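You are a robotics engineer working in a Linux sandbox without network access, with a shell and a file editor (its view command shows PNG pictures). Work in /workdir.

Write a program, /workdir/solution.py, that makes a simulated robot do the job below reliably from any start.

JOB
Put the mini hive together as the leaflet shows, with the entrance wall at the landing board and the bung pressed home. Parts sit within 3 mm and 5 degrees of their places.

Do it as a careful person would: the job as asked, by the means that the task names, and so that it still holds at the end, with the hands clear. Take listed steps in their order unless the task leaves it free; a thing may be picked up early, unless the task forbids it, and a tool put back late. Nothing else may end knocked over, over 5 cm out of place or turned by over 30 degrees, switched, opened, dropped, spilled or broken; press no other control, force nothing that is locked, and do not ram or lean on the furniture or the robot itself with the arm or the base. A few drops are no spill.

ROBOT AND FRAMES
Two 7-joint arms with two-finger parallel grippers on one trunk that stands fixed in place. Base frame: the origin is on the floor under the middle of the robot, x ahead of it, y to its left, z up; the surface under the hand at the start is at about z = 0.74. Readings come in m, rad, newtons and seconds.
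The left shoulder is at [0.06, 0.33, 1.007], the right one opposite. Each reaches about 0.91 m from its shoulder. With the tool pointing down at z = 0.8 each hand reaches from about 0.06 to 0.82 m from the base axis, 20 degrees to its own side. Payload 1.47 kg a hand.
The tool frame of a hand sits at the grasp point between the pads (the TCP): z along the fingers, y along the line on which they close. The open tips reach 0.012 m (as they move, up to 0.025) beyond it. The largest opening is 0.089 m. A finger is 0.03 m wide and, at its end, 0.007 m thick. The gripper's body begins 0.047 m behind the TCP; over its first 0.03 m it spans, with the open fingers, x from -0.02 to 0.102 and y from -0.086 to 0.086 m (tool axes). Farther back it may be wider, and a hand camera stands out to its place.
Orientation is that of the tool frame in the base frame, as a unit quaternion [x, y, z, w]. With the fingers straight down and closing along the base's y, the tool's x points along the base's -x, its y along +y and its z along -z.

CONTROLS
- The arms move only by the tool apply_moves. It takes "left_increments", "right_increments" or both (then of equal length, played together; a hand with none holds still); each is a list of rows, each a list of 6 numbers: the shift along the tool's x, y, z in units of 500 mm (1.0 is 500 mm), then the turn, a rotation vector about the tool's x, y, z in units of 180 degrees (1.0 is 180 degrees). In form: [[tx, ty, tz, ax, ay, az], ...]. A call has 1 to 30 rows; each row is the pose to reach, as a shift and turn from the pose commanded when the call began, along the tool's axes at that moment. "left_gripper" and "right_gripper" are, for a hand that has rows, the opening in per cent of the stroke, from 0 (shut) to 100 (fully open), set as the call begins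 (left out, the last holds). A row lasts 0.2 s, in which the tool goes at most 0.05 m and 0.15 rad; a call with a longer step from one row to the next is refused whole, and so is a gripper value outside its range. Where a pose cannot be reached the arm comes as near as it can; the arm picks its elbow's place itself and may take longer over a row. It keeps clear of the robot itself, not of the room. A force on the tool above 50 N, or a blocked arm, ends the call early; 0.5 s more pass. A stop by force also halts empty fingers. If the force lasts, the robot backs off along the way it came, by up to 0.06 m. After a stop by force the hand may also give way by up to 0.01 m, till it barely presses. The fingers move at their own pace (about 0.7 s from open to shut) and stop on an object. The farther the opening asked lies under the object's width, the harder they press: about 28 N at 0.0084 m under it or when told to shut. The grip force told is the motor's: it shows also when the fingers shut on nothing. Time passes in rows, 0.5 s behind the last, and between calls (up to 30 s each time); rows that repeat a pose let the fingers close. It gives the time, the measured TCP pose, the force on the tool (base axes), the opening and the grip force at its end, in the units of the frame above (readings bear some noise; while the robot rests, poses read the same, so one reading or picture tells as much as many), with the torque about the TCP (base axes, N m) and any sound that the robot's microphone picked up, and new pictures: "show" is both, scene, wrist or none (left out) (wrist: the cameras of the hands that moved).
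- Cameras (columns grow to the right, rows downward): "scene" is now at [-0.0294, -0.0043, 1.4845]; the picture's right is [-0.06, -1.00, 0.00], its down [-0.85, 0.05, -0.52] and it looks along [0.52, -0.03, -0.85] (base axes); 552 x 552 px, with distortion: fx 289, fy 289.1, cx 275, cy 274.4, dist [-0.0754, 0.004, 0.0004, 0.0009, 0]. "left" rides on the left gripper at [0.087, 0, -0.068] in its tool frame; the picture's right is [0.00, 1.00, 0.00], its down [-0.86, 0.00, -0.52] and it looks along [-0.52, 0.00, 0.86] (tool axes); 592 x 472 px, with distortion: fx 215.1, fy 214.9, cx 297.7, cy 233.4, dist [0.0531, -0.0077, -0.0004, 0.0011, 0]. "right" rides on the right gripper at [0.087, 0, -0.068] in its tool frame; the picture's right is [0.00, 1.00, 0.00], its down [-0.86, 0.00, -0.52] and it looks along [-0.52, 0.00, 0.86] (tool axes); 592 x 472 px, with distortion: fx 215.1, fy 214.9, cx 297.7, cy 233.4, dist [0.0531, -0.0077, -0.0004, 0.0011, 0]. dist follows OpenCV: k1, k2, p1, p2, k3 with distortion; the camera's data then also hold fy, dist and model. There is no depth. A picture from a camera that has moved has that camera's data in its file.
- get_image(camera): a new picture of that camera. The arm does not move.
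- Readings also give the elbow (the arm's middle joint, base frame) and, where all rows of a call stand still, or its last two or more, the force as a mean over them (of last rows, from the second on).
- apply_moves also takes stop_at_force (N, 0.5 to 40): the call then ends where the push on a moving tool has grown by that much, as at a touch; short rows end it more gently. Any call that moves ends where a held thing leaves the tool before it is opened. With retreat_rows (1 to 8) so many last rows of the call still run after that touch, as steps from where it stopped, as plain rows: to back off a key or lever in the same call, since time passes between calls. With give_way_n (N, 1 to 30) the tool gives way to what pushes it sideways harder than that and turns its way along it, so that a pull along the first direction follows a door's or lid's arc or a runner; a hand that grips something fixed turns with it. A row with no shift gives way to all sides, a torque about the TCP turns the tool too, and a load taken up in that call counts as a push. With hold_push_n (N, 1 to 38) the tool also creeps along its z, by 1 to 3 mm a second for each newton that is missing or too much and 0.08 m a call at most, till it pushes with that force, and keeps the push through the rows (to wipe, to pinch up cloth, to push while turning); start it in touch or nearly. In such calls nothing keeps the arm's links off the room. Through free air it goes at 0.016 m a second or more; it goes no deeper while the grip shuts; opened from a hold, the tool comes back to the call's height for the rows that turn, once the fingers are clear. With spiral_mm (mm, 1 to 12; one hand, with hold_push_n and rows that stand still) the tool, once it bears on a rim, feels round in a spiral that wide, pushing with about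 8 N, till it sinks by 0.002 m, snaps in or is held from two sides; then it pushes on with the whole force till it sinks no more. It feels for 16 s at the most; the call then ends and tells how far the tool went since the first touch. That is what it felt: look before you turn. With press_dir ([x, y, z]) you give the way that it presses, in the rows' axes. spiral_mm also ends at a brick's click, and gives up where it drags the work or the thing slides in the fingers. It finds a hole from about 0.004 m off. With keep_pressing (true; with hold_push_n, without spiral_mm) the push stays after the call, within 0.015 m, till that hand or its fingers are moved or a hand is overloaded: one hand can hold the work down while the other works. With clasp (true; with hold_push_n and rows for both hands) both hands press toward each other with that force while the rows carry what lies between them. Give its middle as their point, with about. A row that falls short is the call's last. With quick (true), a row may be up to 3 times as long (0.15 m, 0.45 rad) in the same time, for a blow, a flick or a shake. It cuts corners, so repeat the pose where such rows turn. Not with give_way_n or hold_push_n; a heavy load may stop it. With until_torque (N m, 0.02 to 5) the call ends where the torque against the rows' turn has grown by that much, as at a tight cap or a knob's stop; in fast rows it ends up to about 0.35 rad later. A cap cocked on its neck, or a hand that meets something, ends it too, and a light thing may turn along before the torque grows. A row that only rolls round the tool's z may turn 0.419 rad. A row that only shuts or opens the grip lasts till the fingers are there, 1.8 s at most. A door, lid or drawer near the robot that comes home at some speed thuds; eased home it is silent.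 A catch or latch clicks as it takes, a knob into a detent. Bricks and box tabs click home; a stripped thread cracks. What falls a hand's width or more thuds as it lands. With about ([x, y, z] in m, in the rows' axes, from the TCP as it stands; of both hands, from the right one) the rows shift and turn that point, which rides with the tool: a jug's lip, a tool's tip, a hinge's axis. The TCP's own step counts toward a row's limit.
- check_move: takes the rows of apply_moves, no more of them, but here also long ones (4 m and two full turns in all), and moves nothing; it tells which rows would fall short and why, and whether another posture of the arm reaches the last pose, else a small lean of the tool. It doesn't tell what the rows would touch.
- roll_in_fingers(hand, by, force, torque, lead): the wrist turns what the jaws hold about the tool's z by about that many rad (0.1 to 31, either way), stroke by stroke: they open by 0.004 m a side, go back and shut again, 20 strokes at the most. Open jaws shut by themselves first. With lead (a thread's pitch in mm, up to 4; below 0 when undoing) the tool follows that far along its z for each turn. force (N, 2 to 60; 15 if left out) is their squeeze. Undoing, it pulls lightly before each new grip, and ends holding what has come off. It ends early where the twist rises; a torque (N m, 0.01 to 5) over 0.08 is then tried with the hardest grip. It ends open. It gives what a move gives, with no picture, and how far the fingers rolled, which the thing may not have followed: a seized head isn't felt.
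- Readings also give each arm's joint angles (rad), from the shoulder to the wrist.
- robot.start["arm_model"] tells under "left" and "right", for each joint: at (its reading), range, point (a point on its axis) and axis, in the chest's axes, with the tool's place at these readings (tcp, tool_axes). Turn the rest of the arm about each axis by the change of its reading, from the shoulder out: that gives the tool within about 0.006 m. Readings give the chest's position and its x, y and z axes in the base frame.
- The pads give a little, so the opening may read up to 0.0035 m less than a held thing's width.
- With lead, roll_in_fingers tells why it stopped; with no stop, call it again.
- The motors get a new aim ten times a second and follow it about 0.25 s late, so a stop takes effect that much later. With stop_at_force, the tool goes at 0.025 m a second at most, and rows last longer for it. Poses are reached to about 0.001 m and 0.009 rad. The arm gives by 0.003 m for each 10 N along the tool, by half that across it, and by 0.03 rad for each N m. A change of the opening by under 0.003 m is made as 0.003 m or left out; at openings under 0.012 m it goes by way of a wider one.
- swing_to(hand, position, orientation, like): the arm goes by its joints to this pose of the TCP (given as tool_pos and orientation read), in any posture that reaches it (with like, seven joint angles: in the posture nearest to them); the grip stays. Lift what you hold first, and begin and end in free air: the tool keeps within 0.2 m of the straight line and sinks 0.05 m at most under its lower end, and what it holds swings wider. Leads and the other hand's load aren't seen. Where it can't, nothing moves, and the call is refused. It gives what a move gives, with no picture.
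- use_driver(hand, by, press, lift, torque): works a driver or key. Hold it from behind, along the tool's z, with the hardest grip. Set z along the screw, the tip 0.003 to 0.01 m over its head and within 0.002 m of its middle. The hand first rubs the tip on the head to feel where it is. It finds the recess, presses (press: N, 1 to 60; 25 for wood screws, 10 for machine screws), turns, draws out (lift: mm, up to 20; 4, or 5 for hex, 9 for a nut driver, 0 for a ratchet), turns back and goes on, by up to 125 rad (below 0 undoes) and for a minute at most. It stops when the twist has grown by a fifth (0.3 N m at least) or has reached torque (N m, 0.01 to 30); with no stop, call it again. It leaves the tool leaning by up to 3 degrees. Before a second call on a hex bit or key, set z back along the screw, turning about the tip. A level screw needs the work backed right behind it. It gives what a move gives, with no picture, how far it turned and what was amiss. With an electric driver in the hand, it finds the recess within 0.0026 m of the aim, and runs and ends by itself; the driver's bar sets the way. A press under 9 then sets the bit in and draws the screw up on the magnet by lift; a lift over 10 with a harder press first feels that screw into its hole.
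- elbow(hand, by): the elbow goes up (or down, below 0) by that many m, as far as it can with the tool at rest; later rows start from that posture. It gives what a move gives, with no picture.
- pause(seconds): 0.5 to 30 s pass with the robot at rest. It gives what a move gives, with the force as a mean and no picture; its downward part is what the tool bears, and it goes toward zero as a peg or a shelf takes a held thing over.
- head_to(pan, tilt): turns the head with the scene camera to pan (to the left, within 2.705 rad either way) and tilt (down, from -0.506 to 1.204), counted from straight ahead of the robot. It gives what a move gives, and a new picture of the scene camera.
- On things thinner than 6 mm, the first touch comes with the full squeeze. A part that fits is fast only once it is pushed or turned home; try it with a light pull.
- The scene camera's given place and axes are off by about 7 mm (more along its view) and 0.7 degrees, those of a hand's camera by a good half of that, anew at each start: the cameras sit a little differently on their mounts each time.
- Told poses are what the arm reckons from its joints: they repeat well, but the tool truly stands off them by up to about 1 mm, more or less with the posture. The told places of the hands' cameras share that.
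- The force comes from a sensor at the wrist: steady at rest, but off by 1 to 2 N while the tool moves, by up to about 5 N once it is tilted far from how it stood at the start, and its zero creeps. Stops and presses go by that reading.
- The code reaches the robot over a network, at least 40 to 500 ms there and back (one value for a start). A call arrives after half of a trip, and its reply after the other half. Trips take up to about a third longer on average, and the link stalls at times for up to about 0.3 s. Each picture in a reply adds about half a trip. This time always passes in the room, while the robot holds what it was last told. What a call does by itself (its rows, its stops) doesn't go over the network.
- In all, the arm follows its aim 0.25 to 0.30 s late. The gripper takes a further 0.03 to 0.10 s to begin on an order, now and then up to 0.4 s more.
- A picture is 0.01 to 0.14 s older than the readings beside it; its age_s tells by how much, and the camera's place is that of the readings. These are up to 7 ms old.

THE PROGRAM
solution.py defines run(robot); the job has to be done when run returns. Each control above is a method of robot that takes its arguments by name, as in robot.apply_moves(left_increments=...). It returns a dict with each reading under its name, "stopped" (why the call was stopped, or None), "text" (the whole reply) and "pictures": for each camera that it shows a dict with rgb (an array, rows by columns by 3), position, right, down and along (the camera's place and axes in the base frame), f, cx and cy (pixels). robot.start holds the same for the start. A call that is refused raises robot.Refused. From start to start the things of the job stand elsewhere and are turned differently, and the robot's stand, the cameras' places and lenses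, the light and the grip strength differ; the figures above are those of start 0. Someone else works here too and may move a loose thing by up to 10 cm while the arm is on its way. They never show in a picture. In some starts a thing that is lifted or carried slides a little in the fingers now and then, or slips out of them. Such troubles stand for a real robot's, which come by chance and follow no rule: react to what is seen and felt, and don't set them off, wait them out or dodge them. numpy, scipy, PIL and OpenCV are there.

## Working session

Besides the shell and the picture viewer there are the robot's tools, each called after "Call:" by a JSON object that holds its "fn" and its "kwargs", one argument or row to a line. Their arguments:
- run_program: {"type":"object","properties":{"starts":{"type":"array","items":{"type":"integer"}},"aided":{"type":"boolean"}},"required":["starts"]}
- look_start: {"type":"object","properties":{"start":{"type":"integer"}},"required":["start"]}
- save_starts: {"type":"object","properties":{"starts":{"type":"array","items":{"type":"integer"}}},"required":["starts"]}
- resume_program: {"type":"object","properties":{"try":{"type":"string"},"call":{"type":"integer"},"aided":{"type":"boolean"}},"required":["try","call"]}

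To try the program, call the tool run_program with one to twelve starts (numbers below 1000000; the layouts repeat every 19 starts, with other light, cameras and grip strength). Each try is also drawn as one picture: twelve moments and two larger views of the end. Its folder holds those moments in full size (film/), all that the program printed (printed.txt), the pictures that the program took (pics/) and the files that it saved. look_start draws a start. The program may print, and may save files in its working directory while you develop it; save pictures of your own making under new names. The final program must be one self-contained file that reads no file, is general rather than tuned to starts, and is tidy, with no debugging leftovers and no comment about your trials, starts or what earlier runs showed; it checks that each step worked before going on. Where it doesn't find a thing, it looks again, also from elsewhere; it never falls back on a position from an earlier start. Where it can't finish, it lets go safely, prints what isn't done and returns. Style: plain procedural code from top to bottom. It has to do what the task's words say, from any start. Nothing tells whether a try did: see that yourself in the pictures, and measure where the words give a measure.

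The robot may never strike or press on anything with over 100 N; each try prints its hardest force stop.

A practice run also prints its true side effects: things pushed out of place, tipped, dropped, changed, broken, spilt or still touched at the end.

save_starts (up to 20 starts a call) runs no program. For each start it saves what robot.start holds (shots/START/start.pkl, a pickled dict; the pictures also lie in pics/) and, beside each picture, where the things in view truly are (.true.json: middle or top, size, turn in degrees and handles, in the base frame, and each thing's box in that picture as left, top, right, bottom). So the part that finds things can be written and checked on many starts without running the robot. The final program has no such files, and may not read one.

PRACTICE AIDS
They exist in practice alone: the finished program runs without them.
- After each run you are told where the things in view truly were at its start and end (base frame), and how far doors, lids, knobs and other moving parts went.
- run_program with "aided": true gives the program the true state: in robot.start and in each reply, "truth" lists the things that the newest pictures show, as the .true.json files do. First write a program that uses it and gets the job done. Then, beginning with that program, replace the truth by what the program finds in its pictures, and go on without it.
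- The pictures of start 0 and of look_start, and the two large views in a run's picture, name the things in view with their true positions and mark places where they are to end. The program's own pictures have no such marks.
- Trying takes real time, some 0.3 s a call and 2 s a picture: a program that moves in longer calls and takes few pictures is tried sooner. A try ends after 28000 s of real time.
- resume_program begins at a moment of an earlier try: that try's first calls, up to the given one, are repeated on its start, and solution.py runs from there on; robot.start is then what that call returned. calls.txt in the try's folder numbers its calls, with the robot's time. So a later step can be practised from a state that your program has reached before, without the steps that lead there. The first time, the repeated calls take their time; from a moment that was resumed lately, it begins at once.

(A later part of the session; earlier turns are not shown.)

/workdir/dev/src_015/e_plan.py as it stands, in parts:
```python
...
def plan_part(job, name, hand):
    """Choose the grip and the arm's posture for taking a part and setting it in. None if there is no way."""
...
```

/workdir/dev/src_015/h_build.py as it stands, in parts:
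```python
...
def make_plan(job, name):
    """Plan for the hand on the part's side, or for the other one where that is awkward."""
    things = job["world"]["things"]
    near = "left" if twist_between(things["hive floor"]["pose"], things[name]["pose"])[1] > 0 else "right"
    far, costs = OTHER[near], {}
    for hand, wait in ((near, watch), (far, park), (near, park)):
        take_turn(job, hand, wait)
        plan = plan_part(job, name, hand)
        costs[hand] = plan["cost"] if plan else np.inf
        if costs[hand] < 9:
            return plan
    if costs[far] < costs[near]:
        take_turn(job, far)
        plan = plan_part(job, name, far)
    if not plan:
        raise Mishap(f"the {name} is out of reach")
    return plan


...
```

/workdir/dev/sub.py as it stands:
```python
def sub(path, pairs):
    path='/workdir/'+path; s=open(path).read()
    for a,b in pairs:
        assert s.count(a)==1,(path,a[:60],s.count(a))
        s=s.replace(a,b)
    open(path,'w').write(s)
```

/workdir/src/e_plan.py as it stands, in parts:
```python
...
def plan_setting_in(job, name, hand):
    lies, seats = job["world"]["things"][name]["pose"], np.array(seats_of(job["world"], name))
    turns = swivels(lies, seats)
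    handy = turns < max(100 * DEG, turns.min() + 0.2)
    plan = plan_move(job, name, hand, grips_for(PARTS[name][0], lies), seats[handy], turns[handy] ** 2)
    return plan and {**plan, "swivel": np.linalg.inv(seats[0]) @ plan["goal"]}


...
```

```bash
cd /workdir; cat dev/plantest.py dev/rp.py dev/tp.py dev/T.py dev/drops.py dev/brief.py dev/resume.py; ls dev dev/gt runs
```

```text
from T import *
import sys
class Fake:
    def __init__(s,job): s.job=job
    def upd(s,h,q):
        j=s.job; T=arm_chain(j,h,q)[0][0]; r=dict(j['reading']); r[h+'_joint angles']=q[0]; r[h+'_tool_pos']=T[:3,3]; r[h+'_orientation']=Rotation.from_matrix(T[:3,:3]).as_quat(); r['stopped']=None; r['text']=''; return r
    def apply_moves(s,**k):
        h='left' if 'left_increments' in k else 'right'; q=np.array(s.job['reading'][h+'_joint angles'])[None]; T0=arm_chain(s.job,h,q)[0][0]
        for row in k[h+'_increments']: q=follow(s.job,h,q,(T0@twist_pose(np.array(row)*np.repeat((0.5,np.pi),3)))[None],6)
        return s.upd(h,q)
    def swing_to(s,hand,position,orientation,like): s.job['swings']+=1; return s.upd(hand,np.array([like]))
def mkjob(s):
    st=pickle.load(open(f'/workdir/shots/{s}/start.pkl','rb'))
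    job={'arms':st['arm_model'],'chest':shift(*st['chest position']),'reading':st,'world':W0(s),'post':dict.fromkeys(HANDS),'snapped':False,'swings':0}
    job['robot']=Fake(job); job['aim']={h:tool_of(job,h) for h in HANDS}; return job
if __name__=='__main__':
  for s in map(int,sys.argv[1:]):
    job=mkjob(s); w=job['world']; t=w['truth']['cork bung']
    if t['tilt']>0: w['things']['cork bung']['pose']=shift(*t['centre'])@turn(-Y*t['tilt']*DEG)@shift(z=-0.0095)
    out='%2d %s '%(s,w['things']['board']['pose'][:2,3]); t0=time.time()
    take_turn(job,'left')
    for n in PARTS:
        job['swings']=0
        try: p=make_plan(job,n)
        except Mishap as m: out+=' NONE'; p=None
        if p:
            T=w['things'][n]['pose']@p['tool']; h=p['hand']
            seat=seats_of(w,n)[0]@p['swivel']; travel(job,h,p['entry'],p['posture']); glide(job,h,at_least(w,seat@p['tool'],0.22))
            out+=' %s%s%.0f/%.0f%s'%(h[0].upper(),'' if job['post'][OTHER[h]]=='watching' else '!',p['cost'],np.degrees(np.arccos(-T[2,2].clip(-1,1))),'s'*job['swings'])
        w['things'][n]['pose']=seats_of(w,n)[0]
    print(out,'%.0fs'%(time.time()-t0),flush=True)
from plantest import *
import re,os
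from multiprocessing import Pool
def case(f):
    run,k=re.match(r'gt/(.*)_(\d+).pkl',f).groups(); s=int(run.split('start')[1])
    name=[re.search(r'DROP#\d+ (.*) (lift|traverse)',l)[1] for l in open(f'/workdir/runs/{run}/log.txt') if 'DROP#%s '%k in l][0]
    p=pickle.load(open(f,'rb'))
    if name.endswith('short wall') and p[2,2]<0: p=p@shift(z=0.105)@turn(X*np.pi)
    if not tilted(p): return None
    job=mkjob(s); w=job['world']
    for n in PARTS:
        if n==name: break
        w['things'][n]['pose']=seats_of(w,n)[0]
    w['things'][name]['pose']=p; out='%d:%s %s tilt %.0f'%(s,k,name,np.degrees(np.arccos(p[2,2]))); t0=time.time()
    for planner in (plan_setting_in,plan_standing_up):
        got=False
        for hand in HANDS:
            take_turn(job,hand); r=planner(job,name,hand)
            if r:
                got=True; lean=lambda T:np.degrees(np.arccos(-T[2,2].clip(-1,1)))
                out+=' | %s %s c%.0f w%.0f lean %.0f>%.0f'%(planner.__name__[5:8],hand[0],r['cost'],r['width']*1e3,lean(p@r['tool']),lean(r['goal']@r['tool']))
                if planner is plan_standing_up: out+=' at %s'%(tw(w['things']['board']['pose'],r['goal'])[[0,1,5]].round())
                break
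        if got: break
    return out+(' NONE' if not got else '')+' %.0fs'%(time.time()-t0)
if __name__=='__main__':
    fs=sorted(glob.glob('gt/*.pkl'))
    if len(sys.argv)>1: fs=['gt/017_start%s.pkl'%a.replace(':','_') for a in sys.argv[1:]]
    with Pool(2) as P:
        for o in P.imap(case,fs):
            if o: print(o,flush=True)
from dr import *
from multiprocessing import Pool
import os
def locate_any(world, views, name, last, reach): return 0,search_tumbled(world, views, name, last, reach)
def err(w,name,t):
    p=w['things'][name]['pose']; sh=w['things'][name]['shape']
    c=placed(p,(sh['low']+sh['high'])/2); e=(c-t['centre'])*1e3; tilt=np.degrees(np.arccos(np.clip(p[2,2],-1,1)))
    if 'short' in name: tilt=min(tilt,180-tilt)
    return e,tilt,np.linalg.norm(e)<4 and abs(tilt-t['tilt'])<4
def world_of(run,k,R,name):
    w,vs,_=getw(run,k,R)
    for r2,k2,n2,_,_ in D:
        if r2==run and k2<k and os.path.exists(f'/workdir/dev/gt/{run}_{k2}.pkl'):
            w['things'][n2]={'shape':SHAPES[PARTS[n2][0]],'pose':pickle.load(open(f'/workdir/dev/gt/{run}_{k2}.pkl','rb'))}
    return w,vs
def one(run):
    out=[]
    for r2,k,name,how,R in D:
        if r2!=run or (len(sys.argv)>1 and '%s:%d'%(run[9:],k) not in sys.argv[1:]): continue
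        w,vs=world_of(run,k,R,name); t=truth_of(run,k,name,R); t0=time.time()
        if t['centre'][2]<0.7 or (name=='crown board') or (name=='hive roof' and not t['tilt']): continue
        if os.environ.get('GT') and os.path.exists(f'/workdir/dev/gt/{run}_{k}.pkl'): continue
        sh=w['things'][name]['shape']
        j,r=locate_any(w,vs,name,*((shift(*(np.array(t['centre'])-(sh['low']+sh['high'])/2)),0.005) if os.environ.get('GT') else (w['things'][name]['pose'],0.15))); e,tilt,ok=err(w,name,t); p=w['things'][name]['pose']
        ok or print(run,k,flush=True,file=sys.stderr)
        pickle.dump(p,open(f'/tmp/found_{run}_{k}.pkl','wb')); f=f'/workdir/dev/gt/{run}_{k}.pkl'
        out.append('%s %s:%d %s q%.2f n%d #%d err %s tilt %.0f/%d %.0fs'%('ok ' if ok else 'BAD',run[9:],k,name,*r,j,e.round(),tilt,t['tilt'],time.time()-t0))
        if 0:
            sh=w['things'][name]['shape']; locate_any(w,vs,name,shift(*(np.array(t['centre'])-(sh['low']+sh['high'])/2)),0.005); ok=err(w,name,t)[2]; out[-1]+=' gt %d'%ok
        if ok and not os.path.exists(f): pickle.dump(w['things'][name]['pose'],open(f,'wb'))
    return out
D=drops()
if __name__=='__main__':
    os.makedirs('gt',exist_ok=True)
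    with Pool(2) as P: out=sum(P.map(one,sorted({d[0] for d in D}),1),[])
    print('\n'.join(o for o in out if o.startswith('BAD') or len(out)<14)); good=[o for o in out if o.startswith('ok')]; print(len(good),'of',len(out),'ok; q:',sorted(float(o.split(' q')[1][:4]) for o in good)[:12],'ranks',sorted(int(o.split('#')[1].split()[0]) for o in good)[-12:])
import glob,json,sys,pickle,time
import numpy as np
exec(''.join(open(f).read() for f in sorted(glob.glob('/workdir/src/*.py'))))
from cam import load
from PIL import Image, ImageDraw
np.set_printoptions(precision=2,suppress=True,linewidth=170)
CAMT=np.eye(4); CAMT[:3,:3]=np.array([[0,1,0],[-0.8557,0,-0.5175],[-0.5175,0,0.8557]]).T; CAMT[:3,3]=0.087,0,-0.068
def V(path,opening=0.0888):
    cam=path.split('_')[-1][:-4]; v=new_view(load(path),cam); v['path']=path
    if cam!='scene': v['blockers']=[(gripper_solids(opening),v['told']@np.linalg.inv(CAMT))]
    return v
def W0(start):
    t={x['name']:x for x in json.load(open(f'/workdir/shots/{start%19}/pics/000_scene.true.json'))['things']}
    b=shift(*t['mini hive work board']['centre'][:2],0.75)
    th={'board':b,'hive floor':b@JIG}
    w={'things':{k:{'shape':SHAPES[k],'pose':p} for k,p in th.items()},'mount':{c:np.eye(4) for c in ('left','right','scene')},'truth':t}
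    for n,(kind,h,_) in PARTS.items():
        p=b@shift(h[0]*MM,h[1]*MM,0) if h else shift(*t[n]['centre'][:2],t[n]['foot_top_z'][0])@turn(Z*(t[n]['yaw']+90)*DEG)
        w['things'][n]={'shape':SHAPES[kind],'pose':p}
    return w
def overlay(w,v,names=None,s=2,crop=None,gamma=0.7,flip=True):
    im=(255*(v['image']/255)**gamma).astype(np.uint8); H,Wd=im.shape[:2]
    I=Image.fromarray(im).resize((Wd*s,H*s),Image.BICUBIC); d=ImageDraw.Draw(I)
    for n in names or w['things']:
        m=measure(w,v,n,3)
        if not m: continue
        off,wt,P,_=misfit(w,m,1.5); uv=(project(v,eye_of(w,v),P)+0.5)*s-0.5
        for (x,y),k in zip(uv,wt): d.rectangle([x-0.5,y-0.5,x+0.5,y+0.5],fill=(0,255,255) if k>0.4 else (255,0,0))
    if crop: I=I.crop([c*s for c in crop])
    return I.rotate(180) if flip and v['camera']!='scene' else I
def sheet(ims,cols,out='/tmp/a.png'):
    w=max(i.width for i in ims);h=max(i.height for i in ims)
    Wd=Image.new('RGB',(w*min(cols,len(ims)),h*((len(ims)+cols-1)//cols)))
    for i,im in enumerate(ims): Wd.paste(im,((i%cols)*w,(i//cols)*h))
    Wd.save(out)
def tw(a,b): t=twist_between(a,b); return np.r_[t[:3]/MM,t[3:]/DEG]
def rectify(w,v,pose,o,ax,ay,nx,ny,s=10,g=0.7):
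    u,t=np.meshgrid(np.arange(nx*s)/s,np.arange(ny*s)/s); P=(np.array(o)+u[...,None]*ax+t[...,None]*ay)*MM
    px=project(v,eye_of(w,v),placed(pose,P)).astype(np.float32); im=cv2.remap(v['image'],px[...,0],px[...,1],cv2.INTER_CUBIC).clip(0,255)
    I=Image.fromarray((255*(im/im.max())**g).astype(np.uint8)); d=ImageDraw.Draw(I)
    for k in range(0,nx): d.line([k*s,0,k*s,16 if k%10==0 else 9 if k%5==0 else 4],fill='red')
    for k in range(0,ny): d.line([0,k*s,16 if k%10==0 else 9 if k%5==0 else 4,k*s],fill='red')
    return I

def install(job, name):
    rng = _S.setdefault("rng", np.random.default_rng(int(abs(job["robot"].start["left_tool_pos"][0]) * 1e4)))
    world = job["world"]
    if name in ("cork bung",): return
    try:
        plan = make_plan(job, name); hand = plan["hand"]
        take(job, name, plan)
        here = job["aim"][hand]; to = at_least(world, seat_of(job, name, plan), carry_height(name)) @ plan["tool"]
        if rng.random() < 0.6:
            down = rng.uniform(0.2, 0.4) * carry_height(name); glide(job, hand, raised(here, -down)); how = "lift %.0f" % ((carry_height(name) - down) / MM)
        else:
            d = rng.uniform(0.02, 0.1); glide(job, hand, between(here[None], to[None], min(1, d / np.linalg.norm((to - here)[:3, 3])))[0]); how = "traverse %.0f" % (d / MM)
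        set_fingers(job, hand, plan["width"] + 0.002)
        job["robot"].pause(seconds=1.5)
        set_fingers(job, hand, FULL_OPENING); rise(job, hand)
        spot = plan["origin"]
        views = [v for v in (look_at(job, hand, spot[:3, 3], heading, slant) for heading, slant in ((0, 12), (-50, 28), (50, 28))) if v]
        _rec(world, views, [name])
        _log("DROP#%d" % (len(_REC) - 1), name, how)
        if name != "crown board": world["things"].pop(name)
    except _M as e:
        _log("SKIP", name, e)
        for h in HANDS:
            if job["post"][h] == "working": set_fingers(job, h, FULL_OPENING); rise(job, h)
        if name != "crown board": world["things"].pop(name)
def view_hive(*a): return []
def watch(job, hand): park(job, hand)
import sys,re,glob
for d in sorted(sum((glob.glob(f'/workdir/runs/{a}*') for a in sys.argv[1:]),[])):
    L=open(d+'/log.txt').read().split('\n'); out=[]; cur=None
    for l in L:
        b=l[11:].strip()
        if b.startswith('==== STATE'): cur={'n':b.split()[2],'tr':-1,'x':[],'p':''}; out.append(cur); continue
        if cur is None:
            if b.startswith(('MISHAP','STOP')): print('   ',b)
            continue
        if b.startswith('PLAN'):
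            m=re.search(r'(left|right) cost ([\d.]+) lean (\d+)',b); cur['p']+=(m[1][0].upper()+m[3]) if m else '-'
        if b.startswith('off seat'): cur['tr']+=1
        if 'SLID' in b: cur['x'].append(b[b.index('SLID'):])
        if b.startswith(('MISHAP','STOP','NOT HOME')): cur['x'].append(b[:90])
        if b.startswith('TEXT'): cur['x'].append('reach' if 'reach' in b else b[5:40])
    print(d.split('/')[-1],L[-2][:60])
    print('   ',' '.join('%s:%s%s%s'%(c['n'],c['p'],'' if c['tr']==1 else 'x%d'%c['tr'],'' if not c['x'] else '{'+'; '.join(dict.fromkeys(c['x']))+'}') for c in out))
import sys,base64,pickle,subprocess
subprocess.run(['/workdir/dev/build.sh'])
raw=open(f'/workdir/runs/{sys.argv[1]}/state_{sys.argv[2]}.pkl','rb').read()
s=open('/workdir/solution.py').read().replace('#STATE#','import base64 as _b\n_STATE = _pk.loads(_b.b64decode(%r))'%base64.b64encode(raw))
open('/workdir/solution.py','w').write(s); print('call',pickle.loads(raw)['call'])
dev:
T.py
ba.py
base.py
brief.py
build.sh
cal0L.npy
cal0R.npy
cal2R.npy
cam.py
col.py
dims.py
dims2.py
dims3.py
dims4.py
dr.py
dr2.py
drops.py
ex1.py
ex2.py
ex3.py
ex4.py
ex5.py
fp.py
g1.py
g2.py
g3.py
gt
hold.py
hold2.py
homes.py
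kin.py
o1.py
o2.py
ov.py
p2.py
pads.py
pb.py
pb2.py
pb3.py
plantest.py
pm.py
rect.py
resume.py
rp.py
sheet.py
spy.py
src_015
sub.py
t_kit.py
t_survey.py
tb.py
tb2.py
tb3.py
tb4.py
tp.py
w1.py

dev/gt:
017_start0_56.pkl
017_start0_59.pkl
017_start0_62.pkl
017_start0_65.pkl
017_start0_68.pkl
017_start0_71.pkl
017_start0_74.pkl
017_start0_77.pkl
017_start0_80.pkl
017_start0_83.pkl
017_start11_57.pkl
017_start11_60.pkl
017_start11_63.pkl
017_start11_66.pkl
017_start11_69.pkl
017_start11_72.pkl
017_start15_56.pkl
017_start15_60.pkl
017_start15_63.pkl
017_start15_66.pkl
017_start15_69.pkl
017_start15_72.pkl
017_start15_75.pkl
017_start17_56.pkl
017_start17_59.pkl
017_start17_62.pkl
017_start17_65.pkl
017_start17_68.pkl
017_start17_71.pkl
017_start17_74.pkl
017_start17_77.pkl
017_start17_81.pkl
017_start2_56.pkl
017_start2_59.pkl
017_start2_62.pkl
017_start2_65.pkl
017_start2_68.pkl
017_start2_71.pkl
017_start2_74.pkl
017_start2_77.pkl
017_start4_56.pkl
017_start4_59.pkl
017_start4_62.pkl
017_start4_65.pkl
017_start7_56.pkl
017_start7_59.pkl
017_start7_65.pkl
017_start7_71.pkl
017_start7_74.pkl
017_start7_77.pkl
017_start7_84.pkl
017_start8_56.pkl
017_start8_60.pkl
017_start8_63.pkl
017_start8_66.pkl
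017_start8_69.pkl
017_start8_72.pkl
017_start8_75.pkl
017_start8_78.pkl

runs:
002_start1
003_start0
004_start0
005_start0
005_start2
006_start0
007_start2
008_start2
009_start2
010_start0
010_start14
011_start2
012_start14
012_start2
013_start14
013_start2
013_start5
013_start8
014_start0
014_start10
014_start14
014_start2
014_start5
014_start8
015_start1
015_start11
015_start12
015_start13
015_start16
015_start18
015_start19
015_start3
015_start4
015_start6
015_start7
015_start9
016_start1
017_start0
017_start11
017_start15
017_start17
017_start2
017_start4
017_start7
017_start8
```

```bash
cd /workdir; python3 - <<'E'
import sys; sys.path.insert(0,'dev')
from sub import sub
sub('src/h_build.py',[("plan = plan_part(job, name, hand)","plan = plan_setting_in(job, name, hand)"),("plan = plan_part(job, name, far)","plan = plan_setting_in(job, name, far)")])
E
cd dev; export OMP_NUM_THREADS=1 OPENBLAS_NUM_THREADS=1; (timeout 550 python3 plantest.py 0 1 2 3 4 5 6 7 8 9 > /tmp/p1.txt 2>&1 &) ; timeout 550 python3 plantest.py 10 11 12 13 14 15 16 17 18 > /tmp/p2.txt 2>&1; sleep 5; cat /tmp/p1.txt /tmp/p2.txt
```

```text
 0 [ 0.42 -0.05]  L0/0 L0/0 L1/0 L0/0 L2/22 L3/12 L3/12 L3/12 L3/12 L4/0s R2/12 L!9/27s R0/0s 20s
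 1 [ 0.42 -0.2 ]  L1/0 L2/24 L6/34 L0/0 L3/22s L4/0 L3/12 L3/12 L6/24s L7/34 R3/0 R4/14 R0/0 21s
 2 [ 0.47 -0.05]  L1/12 L1/12 L2/12 L1/0 L2/22 L3/0 L2/0 L2/0 L4/0s L3/12 R1/0 R3/14 R0/0 20s
 3 [ 0.42 -0.2 ]  L1/0 L2/24 L6/43 L0/0 L3/22s L3/0 L3/12 L3/12 L6/24s L7/34 R3/0 R3/0 R0/0 19s
 4 [ 0.57 -0.15]  L2/24 R!8/43s R!8/43s L1/12 L2/22 L4/24 L4/24 L5/24 L7/34s L8/43 R1/0 R3/0 R0/0 22s
 5 [ 0.57 -0.1 ]  L1/12 L7/43 L5/34 L1/12 L1/22 L3/12 L3/12 L4/24 L4/24 L6/34 R1/0 R3/0 R0/0 22s
 6 [ 0.42 -0.2 ]  L1/0 L2/24 L6/34 L1/0 L2/22 L3/0 L3/12 L3/12 L4/24 L6/34 R3/0s R4/14 R0/0 18s
 7 [ 0.52 -0.2 ]  L2/24 L7/43 R!4/24s L1/12 L3/22s L5/24 L4/24 L5/34 R!2/0 R!3/0 R1/0 R4/14 R0/0 20s
 8 [ 0.47 -0.15]  L0/0 L2/24 L4/34 L0/0 L3/22s L3/0 L3/12 L3/12 L5/12 L6/24 R3/0s R3/0 R0/0 17s
10 [ 0.57 -0.2 ]  L3/34 R!6/34s R!4/34s L2/24 L3/30s L5/24 L5/34 L8/34 R!2/0 R!3/0 R1/0 R6/14 R1/0 27s
11 [ 0.52 -0.1 ]  L0/0 L3/34 L5/24s L0/0 L3/22s L3/0 L3/12 L2/12 L3/12 L5/24 R3/0s R3/14 R0/0 23s
12 [ 0.47 -0.2 ]  L1/12 L3/34 L9/43 L1/12 L3/22s L4/12 L3/12 L4/24 L7/24s L8/34 R2/0 R3/0 R1/0 19s
13 [ 0.42 -0.2 ]  L1/0 L2/24 L6/34 L0/0 L3/22s L4/0 L3/12 L3/12 L6/24s L7/34 R2/0 R5/14 R1/0 19s
14 [ 0.62 -0.1 ]  L2/24 L!23/58s L8/43 L2/12 L1/22 L5/24 L4/24 L5/24 L6/34 L8/43 R2/12 R3/14 R5/12 22s
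15 [ 0.47 -0.15]  L0/0 L2/24 L4/34 L0/0 L1/22 L3/0 L3/12 L3/12 L4/24 L5/24 R1/0 R3/0 R0/0 19s
16 [ 0.52 -0.15]  L1/12 L5/34 L7/34 L1/12 L3/22s L4/12 L3/12 L4/24 L4/24 L7/34 R1/0 R7/8 R0/0 17s
17 [ 0.47 -0.15]  L0/0 L2/24 L4/34 L0/0 L1/22 L3/0 L3/12 L3/12 L4/24 L6/24 R1/0 R3/0 R0/0 16s
18 [ 0.57 -0.1 ]  L1/12s L7/43 L6/34 L1/12 L3/22s L4/12 L3/12 L4/24 L5/24 L7/34s R1/0 R3/0 R0/0 19s
```

```bash
cd /workdir/dev; cat /tmp/p1.txt | tail -1; python3 brief.py 014 015; grep PLAN ../runs/014_start14/log.txt | head -8
```

```text
 9 [ 0.47 -0.2 ]  L1/12 L3/34 L9/43 L1/12 L3/22s L4/12 L3/12 L4/24 L6/24 R!4/0 R!1/0 R!5/21 R!1/0 21s
014_start0  442   701 real 805 s, cpu 73 s
    0:L0 1:L0 2:L0 3:L0 4:L22 5:L12 6:L12 7:L12 8:L0 9:L0 10:R12 11:-L3R0R0{MISHAP the cork bung is not where it was; MISHAP the cork bung is not between the fingers; SLID [-7.0 0.1 -2.5 | 0.43 15.84 -0.17]; heard: snap} 12:R0
014_start10  437   668 real 791 s, cpu 67 s
    0:L24 1:L51R34 2:-R34 3:L24 4:L22x2 5:L24 6:L34 7:L43 8:L43R0 9:L58R0 10:R0 11:R0{heard: snap} 12:R1
014_start14  438   650 real 779 s, cpu 68 s
    0:L24 1:L58-L58 2:L43 3:L12 4:L22x2 5:L24 6:L24 7:L24 8:L34 9:L43 10:R0R1{MISHAP the crown board is not where it was} 11:R2{heard: snap} 12:R12
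014_start2  450   617 real 767 s, cpu 68 s
    0:L0 1:L12 2:L12 3:L0x4 4:L22 5:L0{SLID [-0.4 -1.3 1.4 | -0.46 0.41 0.01]} 6:L0 7:L0 8:L0 9:L12 10:R0 11:R9{heard: snap} 12:R1
014_start5  411   620 real 754 s, cpu 61 s
    0:L12 1:L43 2:L34{SLID [1.6 -1.2 -4.6 | -0.10 0.64 -0.02]} 3:L12 4:L22 5:L12 6:L12 7:L24 8:L24 9:L34 10:R0{SLID [2.0 0.4 -0.2 | -0.73 0.32 -0.25]} 11:R2{heard: snap} 12:R1{NOT HOME hive roof [-0.2 -1.1 2.3 | 0.26 0.19 179.69]}
014_start8  416   580 real 711 s, cpu 63 s
    0:L0 1:L24 2:L34 3:L0 4:L22x3 5:L0 6:L12 7:L12 8:L24 9:L24 10:R0 11:R0{heard: snap} 12:R1
015_start1   87   162 real 224 s, cpu 23 s
    0:L0{SLID [0.3 -1.1 -3.2 | -0.14 -0.29 -0.00]} 1:L24---x-1{MISHAP the plain long wall sits askew in the fingers; MISHAP the plain long wall is out of reach}
015_start11  424   646 real 847 s, cpu 58 s
    0:L0 1:L24 2:L34{SLID [-2.3 0.6 0.9 | 0.05 0.23 -0.09]} 3:L0 4:L22x2 5:L0 6:L12 7:L12 8:L12 9:L24 10:R0 11:R14{heard: snap} 12:R0
015_start12  473   827 real 1000 s, cpu 64 s
    0:L12 1:L34 2:L43 3:L12 4:L22x3 5:L12{SLID [-1.1 0.2 -1.2 | 0.24 1.54 0.10]} 6:L12 7:L24 8:L34{SLID [0.3 0.2 1.7 | 0.27 -0.18 0.08]} 9:L43 10:R0 11:R0{heard: snap} 12:R0R1{STOP apply_moves stopped in row 5 (right hand): the held thing left the tool; the commande; heard: thud; MISHAP the right hand did not get where it should: stopped in row 5 (right hand): the held; NOT HOME hive roof [19.1 -290.0 -113.5 | -0.22 -0.10 0.02]}
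015_start13  407   650 real 842 s, cpu 58 s
    0:L0 1:L24 2:L34 3:L0{SLID [0.8 0.8 -12.8 | 0.05 0.12 0.07]} 4:L22x2 5:L0 6:L12 7:L12 8:L24 9:L34 10:R0 11:R28{heard: snap} 12:R1
015_start16  445   846 real 984 s, cpu 61 s
    0:L12 1:L34 2:L34 3:L0L12{MISHAP the second short wall sits askew in the fingers; SLID [-0.6 -1.5 2.3 | -0.00 -0.53 0.12]} 4:L22 5:L12 6:L12 7:L24 8:L24 9:L34 10:R0 11:R7{heard: snap} 12:R0
015_start18  446   677 real 872 s, cpu 60 s
    0:L12 1:L43x2 2:L34 3:L12 4:L22 5:L12 6:L12 7:L24 8:L24 9:L34 10:R0 11:R0{heard: snap} 12:R0
015_start19  443   860 real 1018 s, cpu 64 s
    0:L0 1:L0x2 2:L0 3:L0 4:L22 5:L12 6:L12 7:L12 8:L0{SLID [0.9 0.5 -6.8 | -0.07 0.10 -0.12]} 9:L0 10:R12{SLID [-0.9 -1.3 -6.2 | 1.60 -0.28 -0.08]} 11:-L28R2L26{STOP refused swing_to it found no way there; nothing moved; MISHAP the left arm finds no way to the cork bung; heard: snap} 12:R0
015_start3  214   336 real 435 s, cpu 32 s
    0:L0{SLID [0.5 -1.3 -5.7 | -0.26 -0.26 0.30]} 1:L24 2:L34x3{SLID [2.0 -0.6 -4.5 | -0.14 0.23 0.05]} 3:L0 4:L22---x-1{STOP apply_moves stopped in row 4 (left hand): the held thing left the tool; the commanded; MISHAP the left hand did not get where it should: stopped in row 4 (left hand): the held t; NOT HOME entrance gate [-115.5 40.6 -22.2 | 0.10 0.22 0.09]; MISHAP the entrance gate is out of reach}
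015_start4  417   647 real 831 s, cpu 62 s
    0:L24{SLID [5.8 -1.0 -15.1 | -0.25 0.09 0.23]} 1:L43R43 2:L51R43 3:L12{SLID [0.6 -1.9 0.1 | 0.05 0.11 -0.14]} 4:L22 5:L24 6:L24 7:L24 8:L34 9:L43R0 10:R0 11:R0{heard: snap} 12:R0
015_start6  430   628 real 832 s, cpu 59 s
    0:L0 1:L24 2:L34 3:L0 4:L22x2 5:L0 6:L12 7:L12 8:L24 9:L34 10:R0 11:R14{heard: snap} 12:R1
015_start7  164   300 real 368 s, cpu 33 s
    0:L24 1:L43 2:L51R24 3:L12---x-1{STOP apply_moves stopped in row 4 (left hand): the held thing left the tool; the commanded; heard: thud; MISHAP the left hand did not get where it should: stopped in row 4 (left hand): the held t; NOT HOME second short wall [19.2 321.2 -22.3 | 0.11 0.01 -0.05]; MISHAP the second short wall is out of reach}
015_start9  481   774 real 944 s, cpu 65 s
    0:L12 1:L34 2:L43R24{SLID [1.9 -0.9 -2.6 | 0.07 -0.47 -0.02]} 3:L24 4:L22x2 5:L12x2 6:L12 7:L24 8:L34 9:L43 10:R0 11:R22{heard: snap} 12:R1R0{STOP apply_moves stopped in row 5 (right hand): the held thing left the tool; the commande; heard: thud; MISHAP the right hand did not get where it should: stopped in row 5 (right hand): the held; NOT HOME hive roof [16.7 -290.3 -115.8 | -0.07 0.02 -0.46]}
  20    57 PLAN entrance wall left cost 1.8 lean 24 x [ 0.  -0.9  0.4] tcp [ 4. 10. 98.]
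  47    92 PLAN plain long wall left cost 21.6 lean 58 x [ 0.  -0.5  0.8] tcp [ -4.  46. 103.]
  48    98 PLAN plain long wall right None
  49   102 PLAN plain long wall left cost 22.5 lean 58 x [ 0.  -0.5  0.8] tcp [ -4.  46. 103.]
  80   145 PLAN first short wall left cost 7.9 lean 43 x [0.7 0.  0.7] tcp [-17.   0. 100.]
 110   186 PLAN second short wall left cost 1.6 lean 12 x [1.  0.  0.2] tcp [-20.   0.  99.]
 137   226 PLAN entrance gate left cost 1.4 lean 22 x [-0.9 -0.  -0.4] tcp [-14.   0.  40.]
 173   270 PLAN first wax frame left cost 6.4 lean 24 x [0.9 0.  0.4] tcp [-10.   0. 101.]
```

```bash
cd /workdir/dev; sed -n '/^def hand_points/,$p' src_015/e_plan.py
```

```text
def hand_points(opening):
    solids = gripper_solids(opening) + CAMERA_BODY
    return np.concatenate([edges_of(s, 9 * MM)[:, 0] for s in solids] + [s["corners"] for s in solids])


def hand_gaps(tools, opening, bodies):
    """How far the gripper stays from the bodies at each of these tool poses, up to 20 mm."""
    points = np.einsum("nij,pj->npi", tools[:, :3, :3], hand_points(opening)) + tools[:, None, :3, 3]
    gaps = np.full(points.shape[:2], 0.02)
    for solids, pose in bodies:
        local = placed(np.linalg.inv(pose), points)
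        corners = np.concatenate([s["corners"] for s in solids])
        near = ((local > corners.min(0) - 0.02) & (local < corners.max(0) + 0.02)).all(-1)
        gaps[near] = np.minimum(gaps[near], gap_to(solids, local[near]))
    return gaps.min(1)


def pinch(tip, across, lean, width):
    """The tool's pose with its fingertips at tip (mm), closing along across, leaning about that line."""
    fingers = Rotation.from_rotvec(across * lean).apply(-Z)
    tool = shift(*(np.array(tip) * MM - tip_reach(width) * fingers))
    tool[:3, :3] = np.array([np.cross(across, fingers), across, fingers]).T
    return tool


# kind: middles of the upper edges to take it by, the line on which the fingers close, the width
# there, how deep the fingers may go and how far from the middle they may take it (mm)
HOLDS = {
    "entrance wall": ([(4, 0, 105)], X, 18, (36, 29), (0, 25, 50)),
    "plain long wall": ([(-4, 0, 105)], X, 18, (36, 29), (0, 25, 50)),
    "short wall": ([(0, 0, 105)], Y, 10, (34, 25), (0, 15, 28)),
    "wax frame": ([(0, 0, 94)], Y, 16, (22, 15), (0, 12, 22)),
    "frame feeder": ([(0, 0, 94)], Y, 16, (11,), (0, 12, 22)),
    "crown board": ([(0, -49.2, 22), (0, 49.2, 22)], Y, 14, (12.5,), (0,)),
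    "hive roof": ([(0, 0, 82)], X, 16, (15,), (0,)),
}


def grips_for(kind, pose):
    """Ways to take a part that lies at this pose: (cost, tool pose in the part's frame, width)."""
    grips = []
    if kind == "entrance gate":
        for lean in np.array((16, 22, 30, 38, 46)) * DEG:
            tip = np.array([7.5 - 16 * np.cos(lean), 0, 24 + 13 * np.tan(lean) - 16 * np.sin(lean)])
            grips.append(((lean / DEG - 26) ** 2 / 100, pinch(tip, Y, -lean, 0.07), 0.07))
    elif kind == "cork bung":
        level = unit(np.cross(Z, pose[2, :3]))
        lines = (level, -level) if pose[2, 2] < np.cos(10 * DEG) else [turn(Z * a * DEG)[:3, 0] for a in range(0, 360, 45)]
        for across, lean, deep in itertools.product(lines, np.arange(-56, 57, 14) * DEG, (11, 8.5)):
            uphill = -np.sign(lean) * turn(across * lean)[:3, :3] @ np.cross(across, Z)
            tip = (19 - deep + 5 * np.sin(abs(lean))) * Z + 10 * uphill
            grips.append((5 * lean ** 2 + 0.8 * (11 - deep), pinch(tip, across, lean, 0.036), 0.036))
    else:
        tops, across, width, depths, offsets = HOLDS[kind]
        leans = (0, 12, -12, 24, -24, 34, -34, 43, -43, 51, -51, 58, -58, 65, -65)
        for top, lean, sense, deep, offset in itertools.product(tops, leans, (-1, 1), depths, offsets):
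            back = np.sign(lean) * np.cross(across, Z)
            if lean or not offset:
                tip = np.array(top) + offset * back - (deep - 16 * np.sin(abs(lean) * DEG)) * Z
                cost = (lean / 20) ** 2 + (offset / 18) ** 2 + 0.1 * (depths[0] - deep)
                grips.append((cost, pinch(tip, sense * across, sense * lean * DEG, width * MM), width * MM))
    return grips


def seats_of(world, name):
    """Where a part belongs, and the poses in which it fits there just as well."""
    kind, _, place = PARTS[name]
    seat = world["things"]["hive floor"]["pose"] @ shift(*np.array(place) * MM)
    if kind == "cork bung":
        seat = world["things"]["crown board"]["pose"] @ shift(z=1.5 * MM)
        return [seat @ turn(Z * a * DEG) for a in range(0, 360, 45)]
    return [seat] if "wall" in kind and kind != "short wall" else [seat, seat @ turn(Z * np.pi)]


def carry_height(name):
    """The height over the board at which a part's foot clears all that is on its way."""
    return {"entrance gate": 0.06, "cork bung": 0.169, "hive roof": 0.169}.get(name, 0.147)


def at_least(world, pose, height):
    """The pose, raised if need be to this height over the board."""
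    return raised(pose, max(world["things"]["board"]["pose"][2, 3] + height - pose[2, 3], 0))


def plan_part(job, name, hand):
    """Choose the grip and the arm's posture for taking a part and setting it in. None if there is no way."""
    world = job["world"]
    lies, height = world["things"][name]["pose"], carry_height(name)
    grips = grips_for(PARTS[name][0], lies)
    tools, width = np.array([g[1] for g in grips]), grips[0][2]
    others = bodies_of(world, [name]) + [(ROOM, world["things"]["board"]["pose"])]
    own = [(world["things"][name]["shape"]["solids"], np.eye(4))]
    clear = np.minimum(hand_gaps(lies @ tools, min(width + 0.014, 0.086), others), hand_gaps(tools, width + 0.008, own) + 0.003)
    options = []
    for seat in seats_of(world, name):
        swivel = np.linalg.norm(twist_between(lies, seat)[3:])
        if swivel < 100 * DEG:
            gaps = np.minimum(clear, hand_gaps(seat @ tools, width, others))
            for (cost, tool, _), gap in zip(grips, gaps):
                if gap > 0.0005:
                    route = [at_least(world, lies @ tool, TRAVEL_HEIGHT), lies @ tool, at_least(world, lies, height) @ tool,
                             at_least(world, seat, height) @ tool, seat @ tool, at_least(world, seat @ tool, TRAVEL_HEIGHT)]
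                    options.append((cost + swivel ** 2 + ((0.008 - gap).clip(0) / 0.004) ** 2, tool, seat, route))
    if not options:
        return None
    cost, k, posture = best_route(job, hand, np.array([o[3] for o in options]), [o[0] for o in options])
    _, tool, seat, route = options[k]
    plan = {"cost": cost, "hand": hand, "posture": posture, "entry": route[0], "tool": tool, "width": width,
            "swivel": np.linalg.inv(seats_of(world, name)[0]) @ seat}
    return plan if np.isfinite(cost) else None
```

```bash
cd /workdir/dev; export OMP_NUM_THREADS=1 OPENBLAS_NUM_THREADS=1; timeout 570 python3 rp.py 2>&1 | tail -60
```

```text
0:56 entrance wall tilt 99 NONE 18s
0:59 plain long wall tilt 82 NONE 15s
0:71 first wax frame tilt 89 | sta l c10 w6 lean 43>47 at [100. 320.   0.] 26s
0:80 fourth wax frame tilt 31 | set l c4 w16 lean 31>0 2s
0:83 frame feeder tilt 81 | sta l c9 w12 lean 9>90 at [  0. 340. 180.] 18s
11:57 entrance wall tilt 99 NONE 19s
11:60 plain long wall tilt 92 NONE 14s
11:69 entrance gate tilt 7 | set l c3 w70 lean 15>22 1s
11:72 first wax frame tilt 47 NONE 20s
15:56 entrance wall tilt 47 NONE 14s
15:66 entrance gate tilt 111 | sta l c29 w70 lean 9>12 at [120. 220. -69.] 20s
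15:69 first wax frame tilt 102 | sta l c10 w6 lean 46>56 at [  0. 420. 180.] 21s
15:72 second wax frame tilt 102 | sta l c11 w6 lean 55>47 at [  0. 400. 180.] 23s
15:75 third wax frame tilt 90 | sta l c8 w12 lean 0>90 at [  0. 340. 120.] 33s
17:56 entrance wall tilt 8 | set l c1 w18 lean 14>12 2s
17:59 plain long wall tilt 51 | set l c10 w18 lean 63>24 2s
17:71 first wax frame tilt 92 | sta l c8 w6 lean 14>78 at [ 80. 320. 180.] 23s
17:74 second wax frame tilt 91 | sta l c8 w12 lean 3>90 at [   0.  400. -150.] 25s
17:77 third wax frame tilt 86 | sta l c8 w12 lean 4>90 at [  0. 340. -60.] 31s
17:81 frame feeder tilt 88 | sta l c13 w12 lean 22>90 at [-20. 200. 120.] 12s
2:56 entrance wall tilt 8 | set l c1 w18 lean 5>12 2s
2:59 plain long wall tilt 91 NONE 13s
2:68 entrance gate tilt 9 | set l c1 w70 lean 31>22 1s
2:71 first wax frame tilt 103 | sta l c13 w6 lean 56>47 at [ 80. 320.   0.] 22s
2:74 second wax frame tilt 103 | sta l c11 w6 lean 47>56 at [  0. 380. 180.] 23s
4:56 entrance wall tilt 15 | set r c1 w18 lean 19>12 5s
4:59 plain long wall tilt 7 | set l c13 w18 lean 52>51 1s
7:56 entrance wall tilt 8 | set l c2 w18 lean 25>24 1s
7:71 first wax frame tilt 82 | set l c16 w16 lean 24>58 2s
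7:74 second wax frame tilt 82 | set l c17 w16 lean 17>65 2s
7:77 third wax frame tilt 89 | sta l c8 w12 lean 1>90 at [-20. 320. 120.] 32s
7:84 hive roof tilt 35 | set r c5 w16 lean 1>34 2s
8:56 entrance wall tilt 46 NONE 15s
8:69 first wax frame tilt 102 | sta l c13 w6 lean 63>39 at [ 60. 340. 150.] 22s
```

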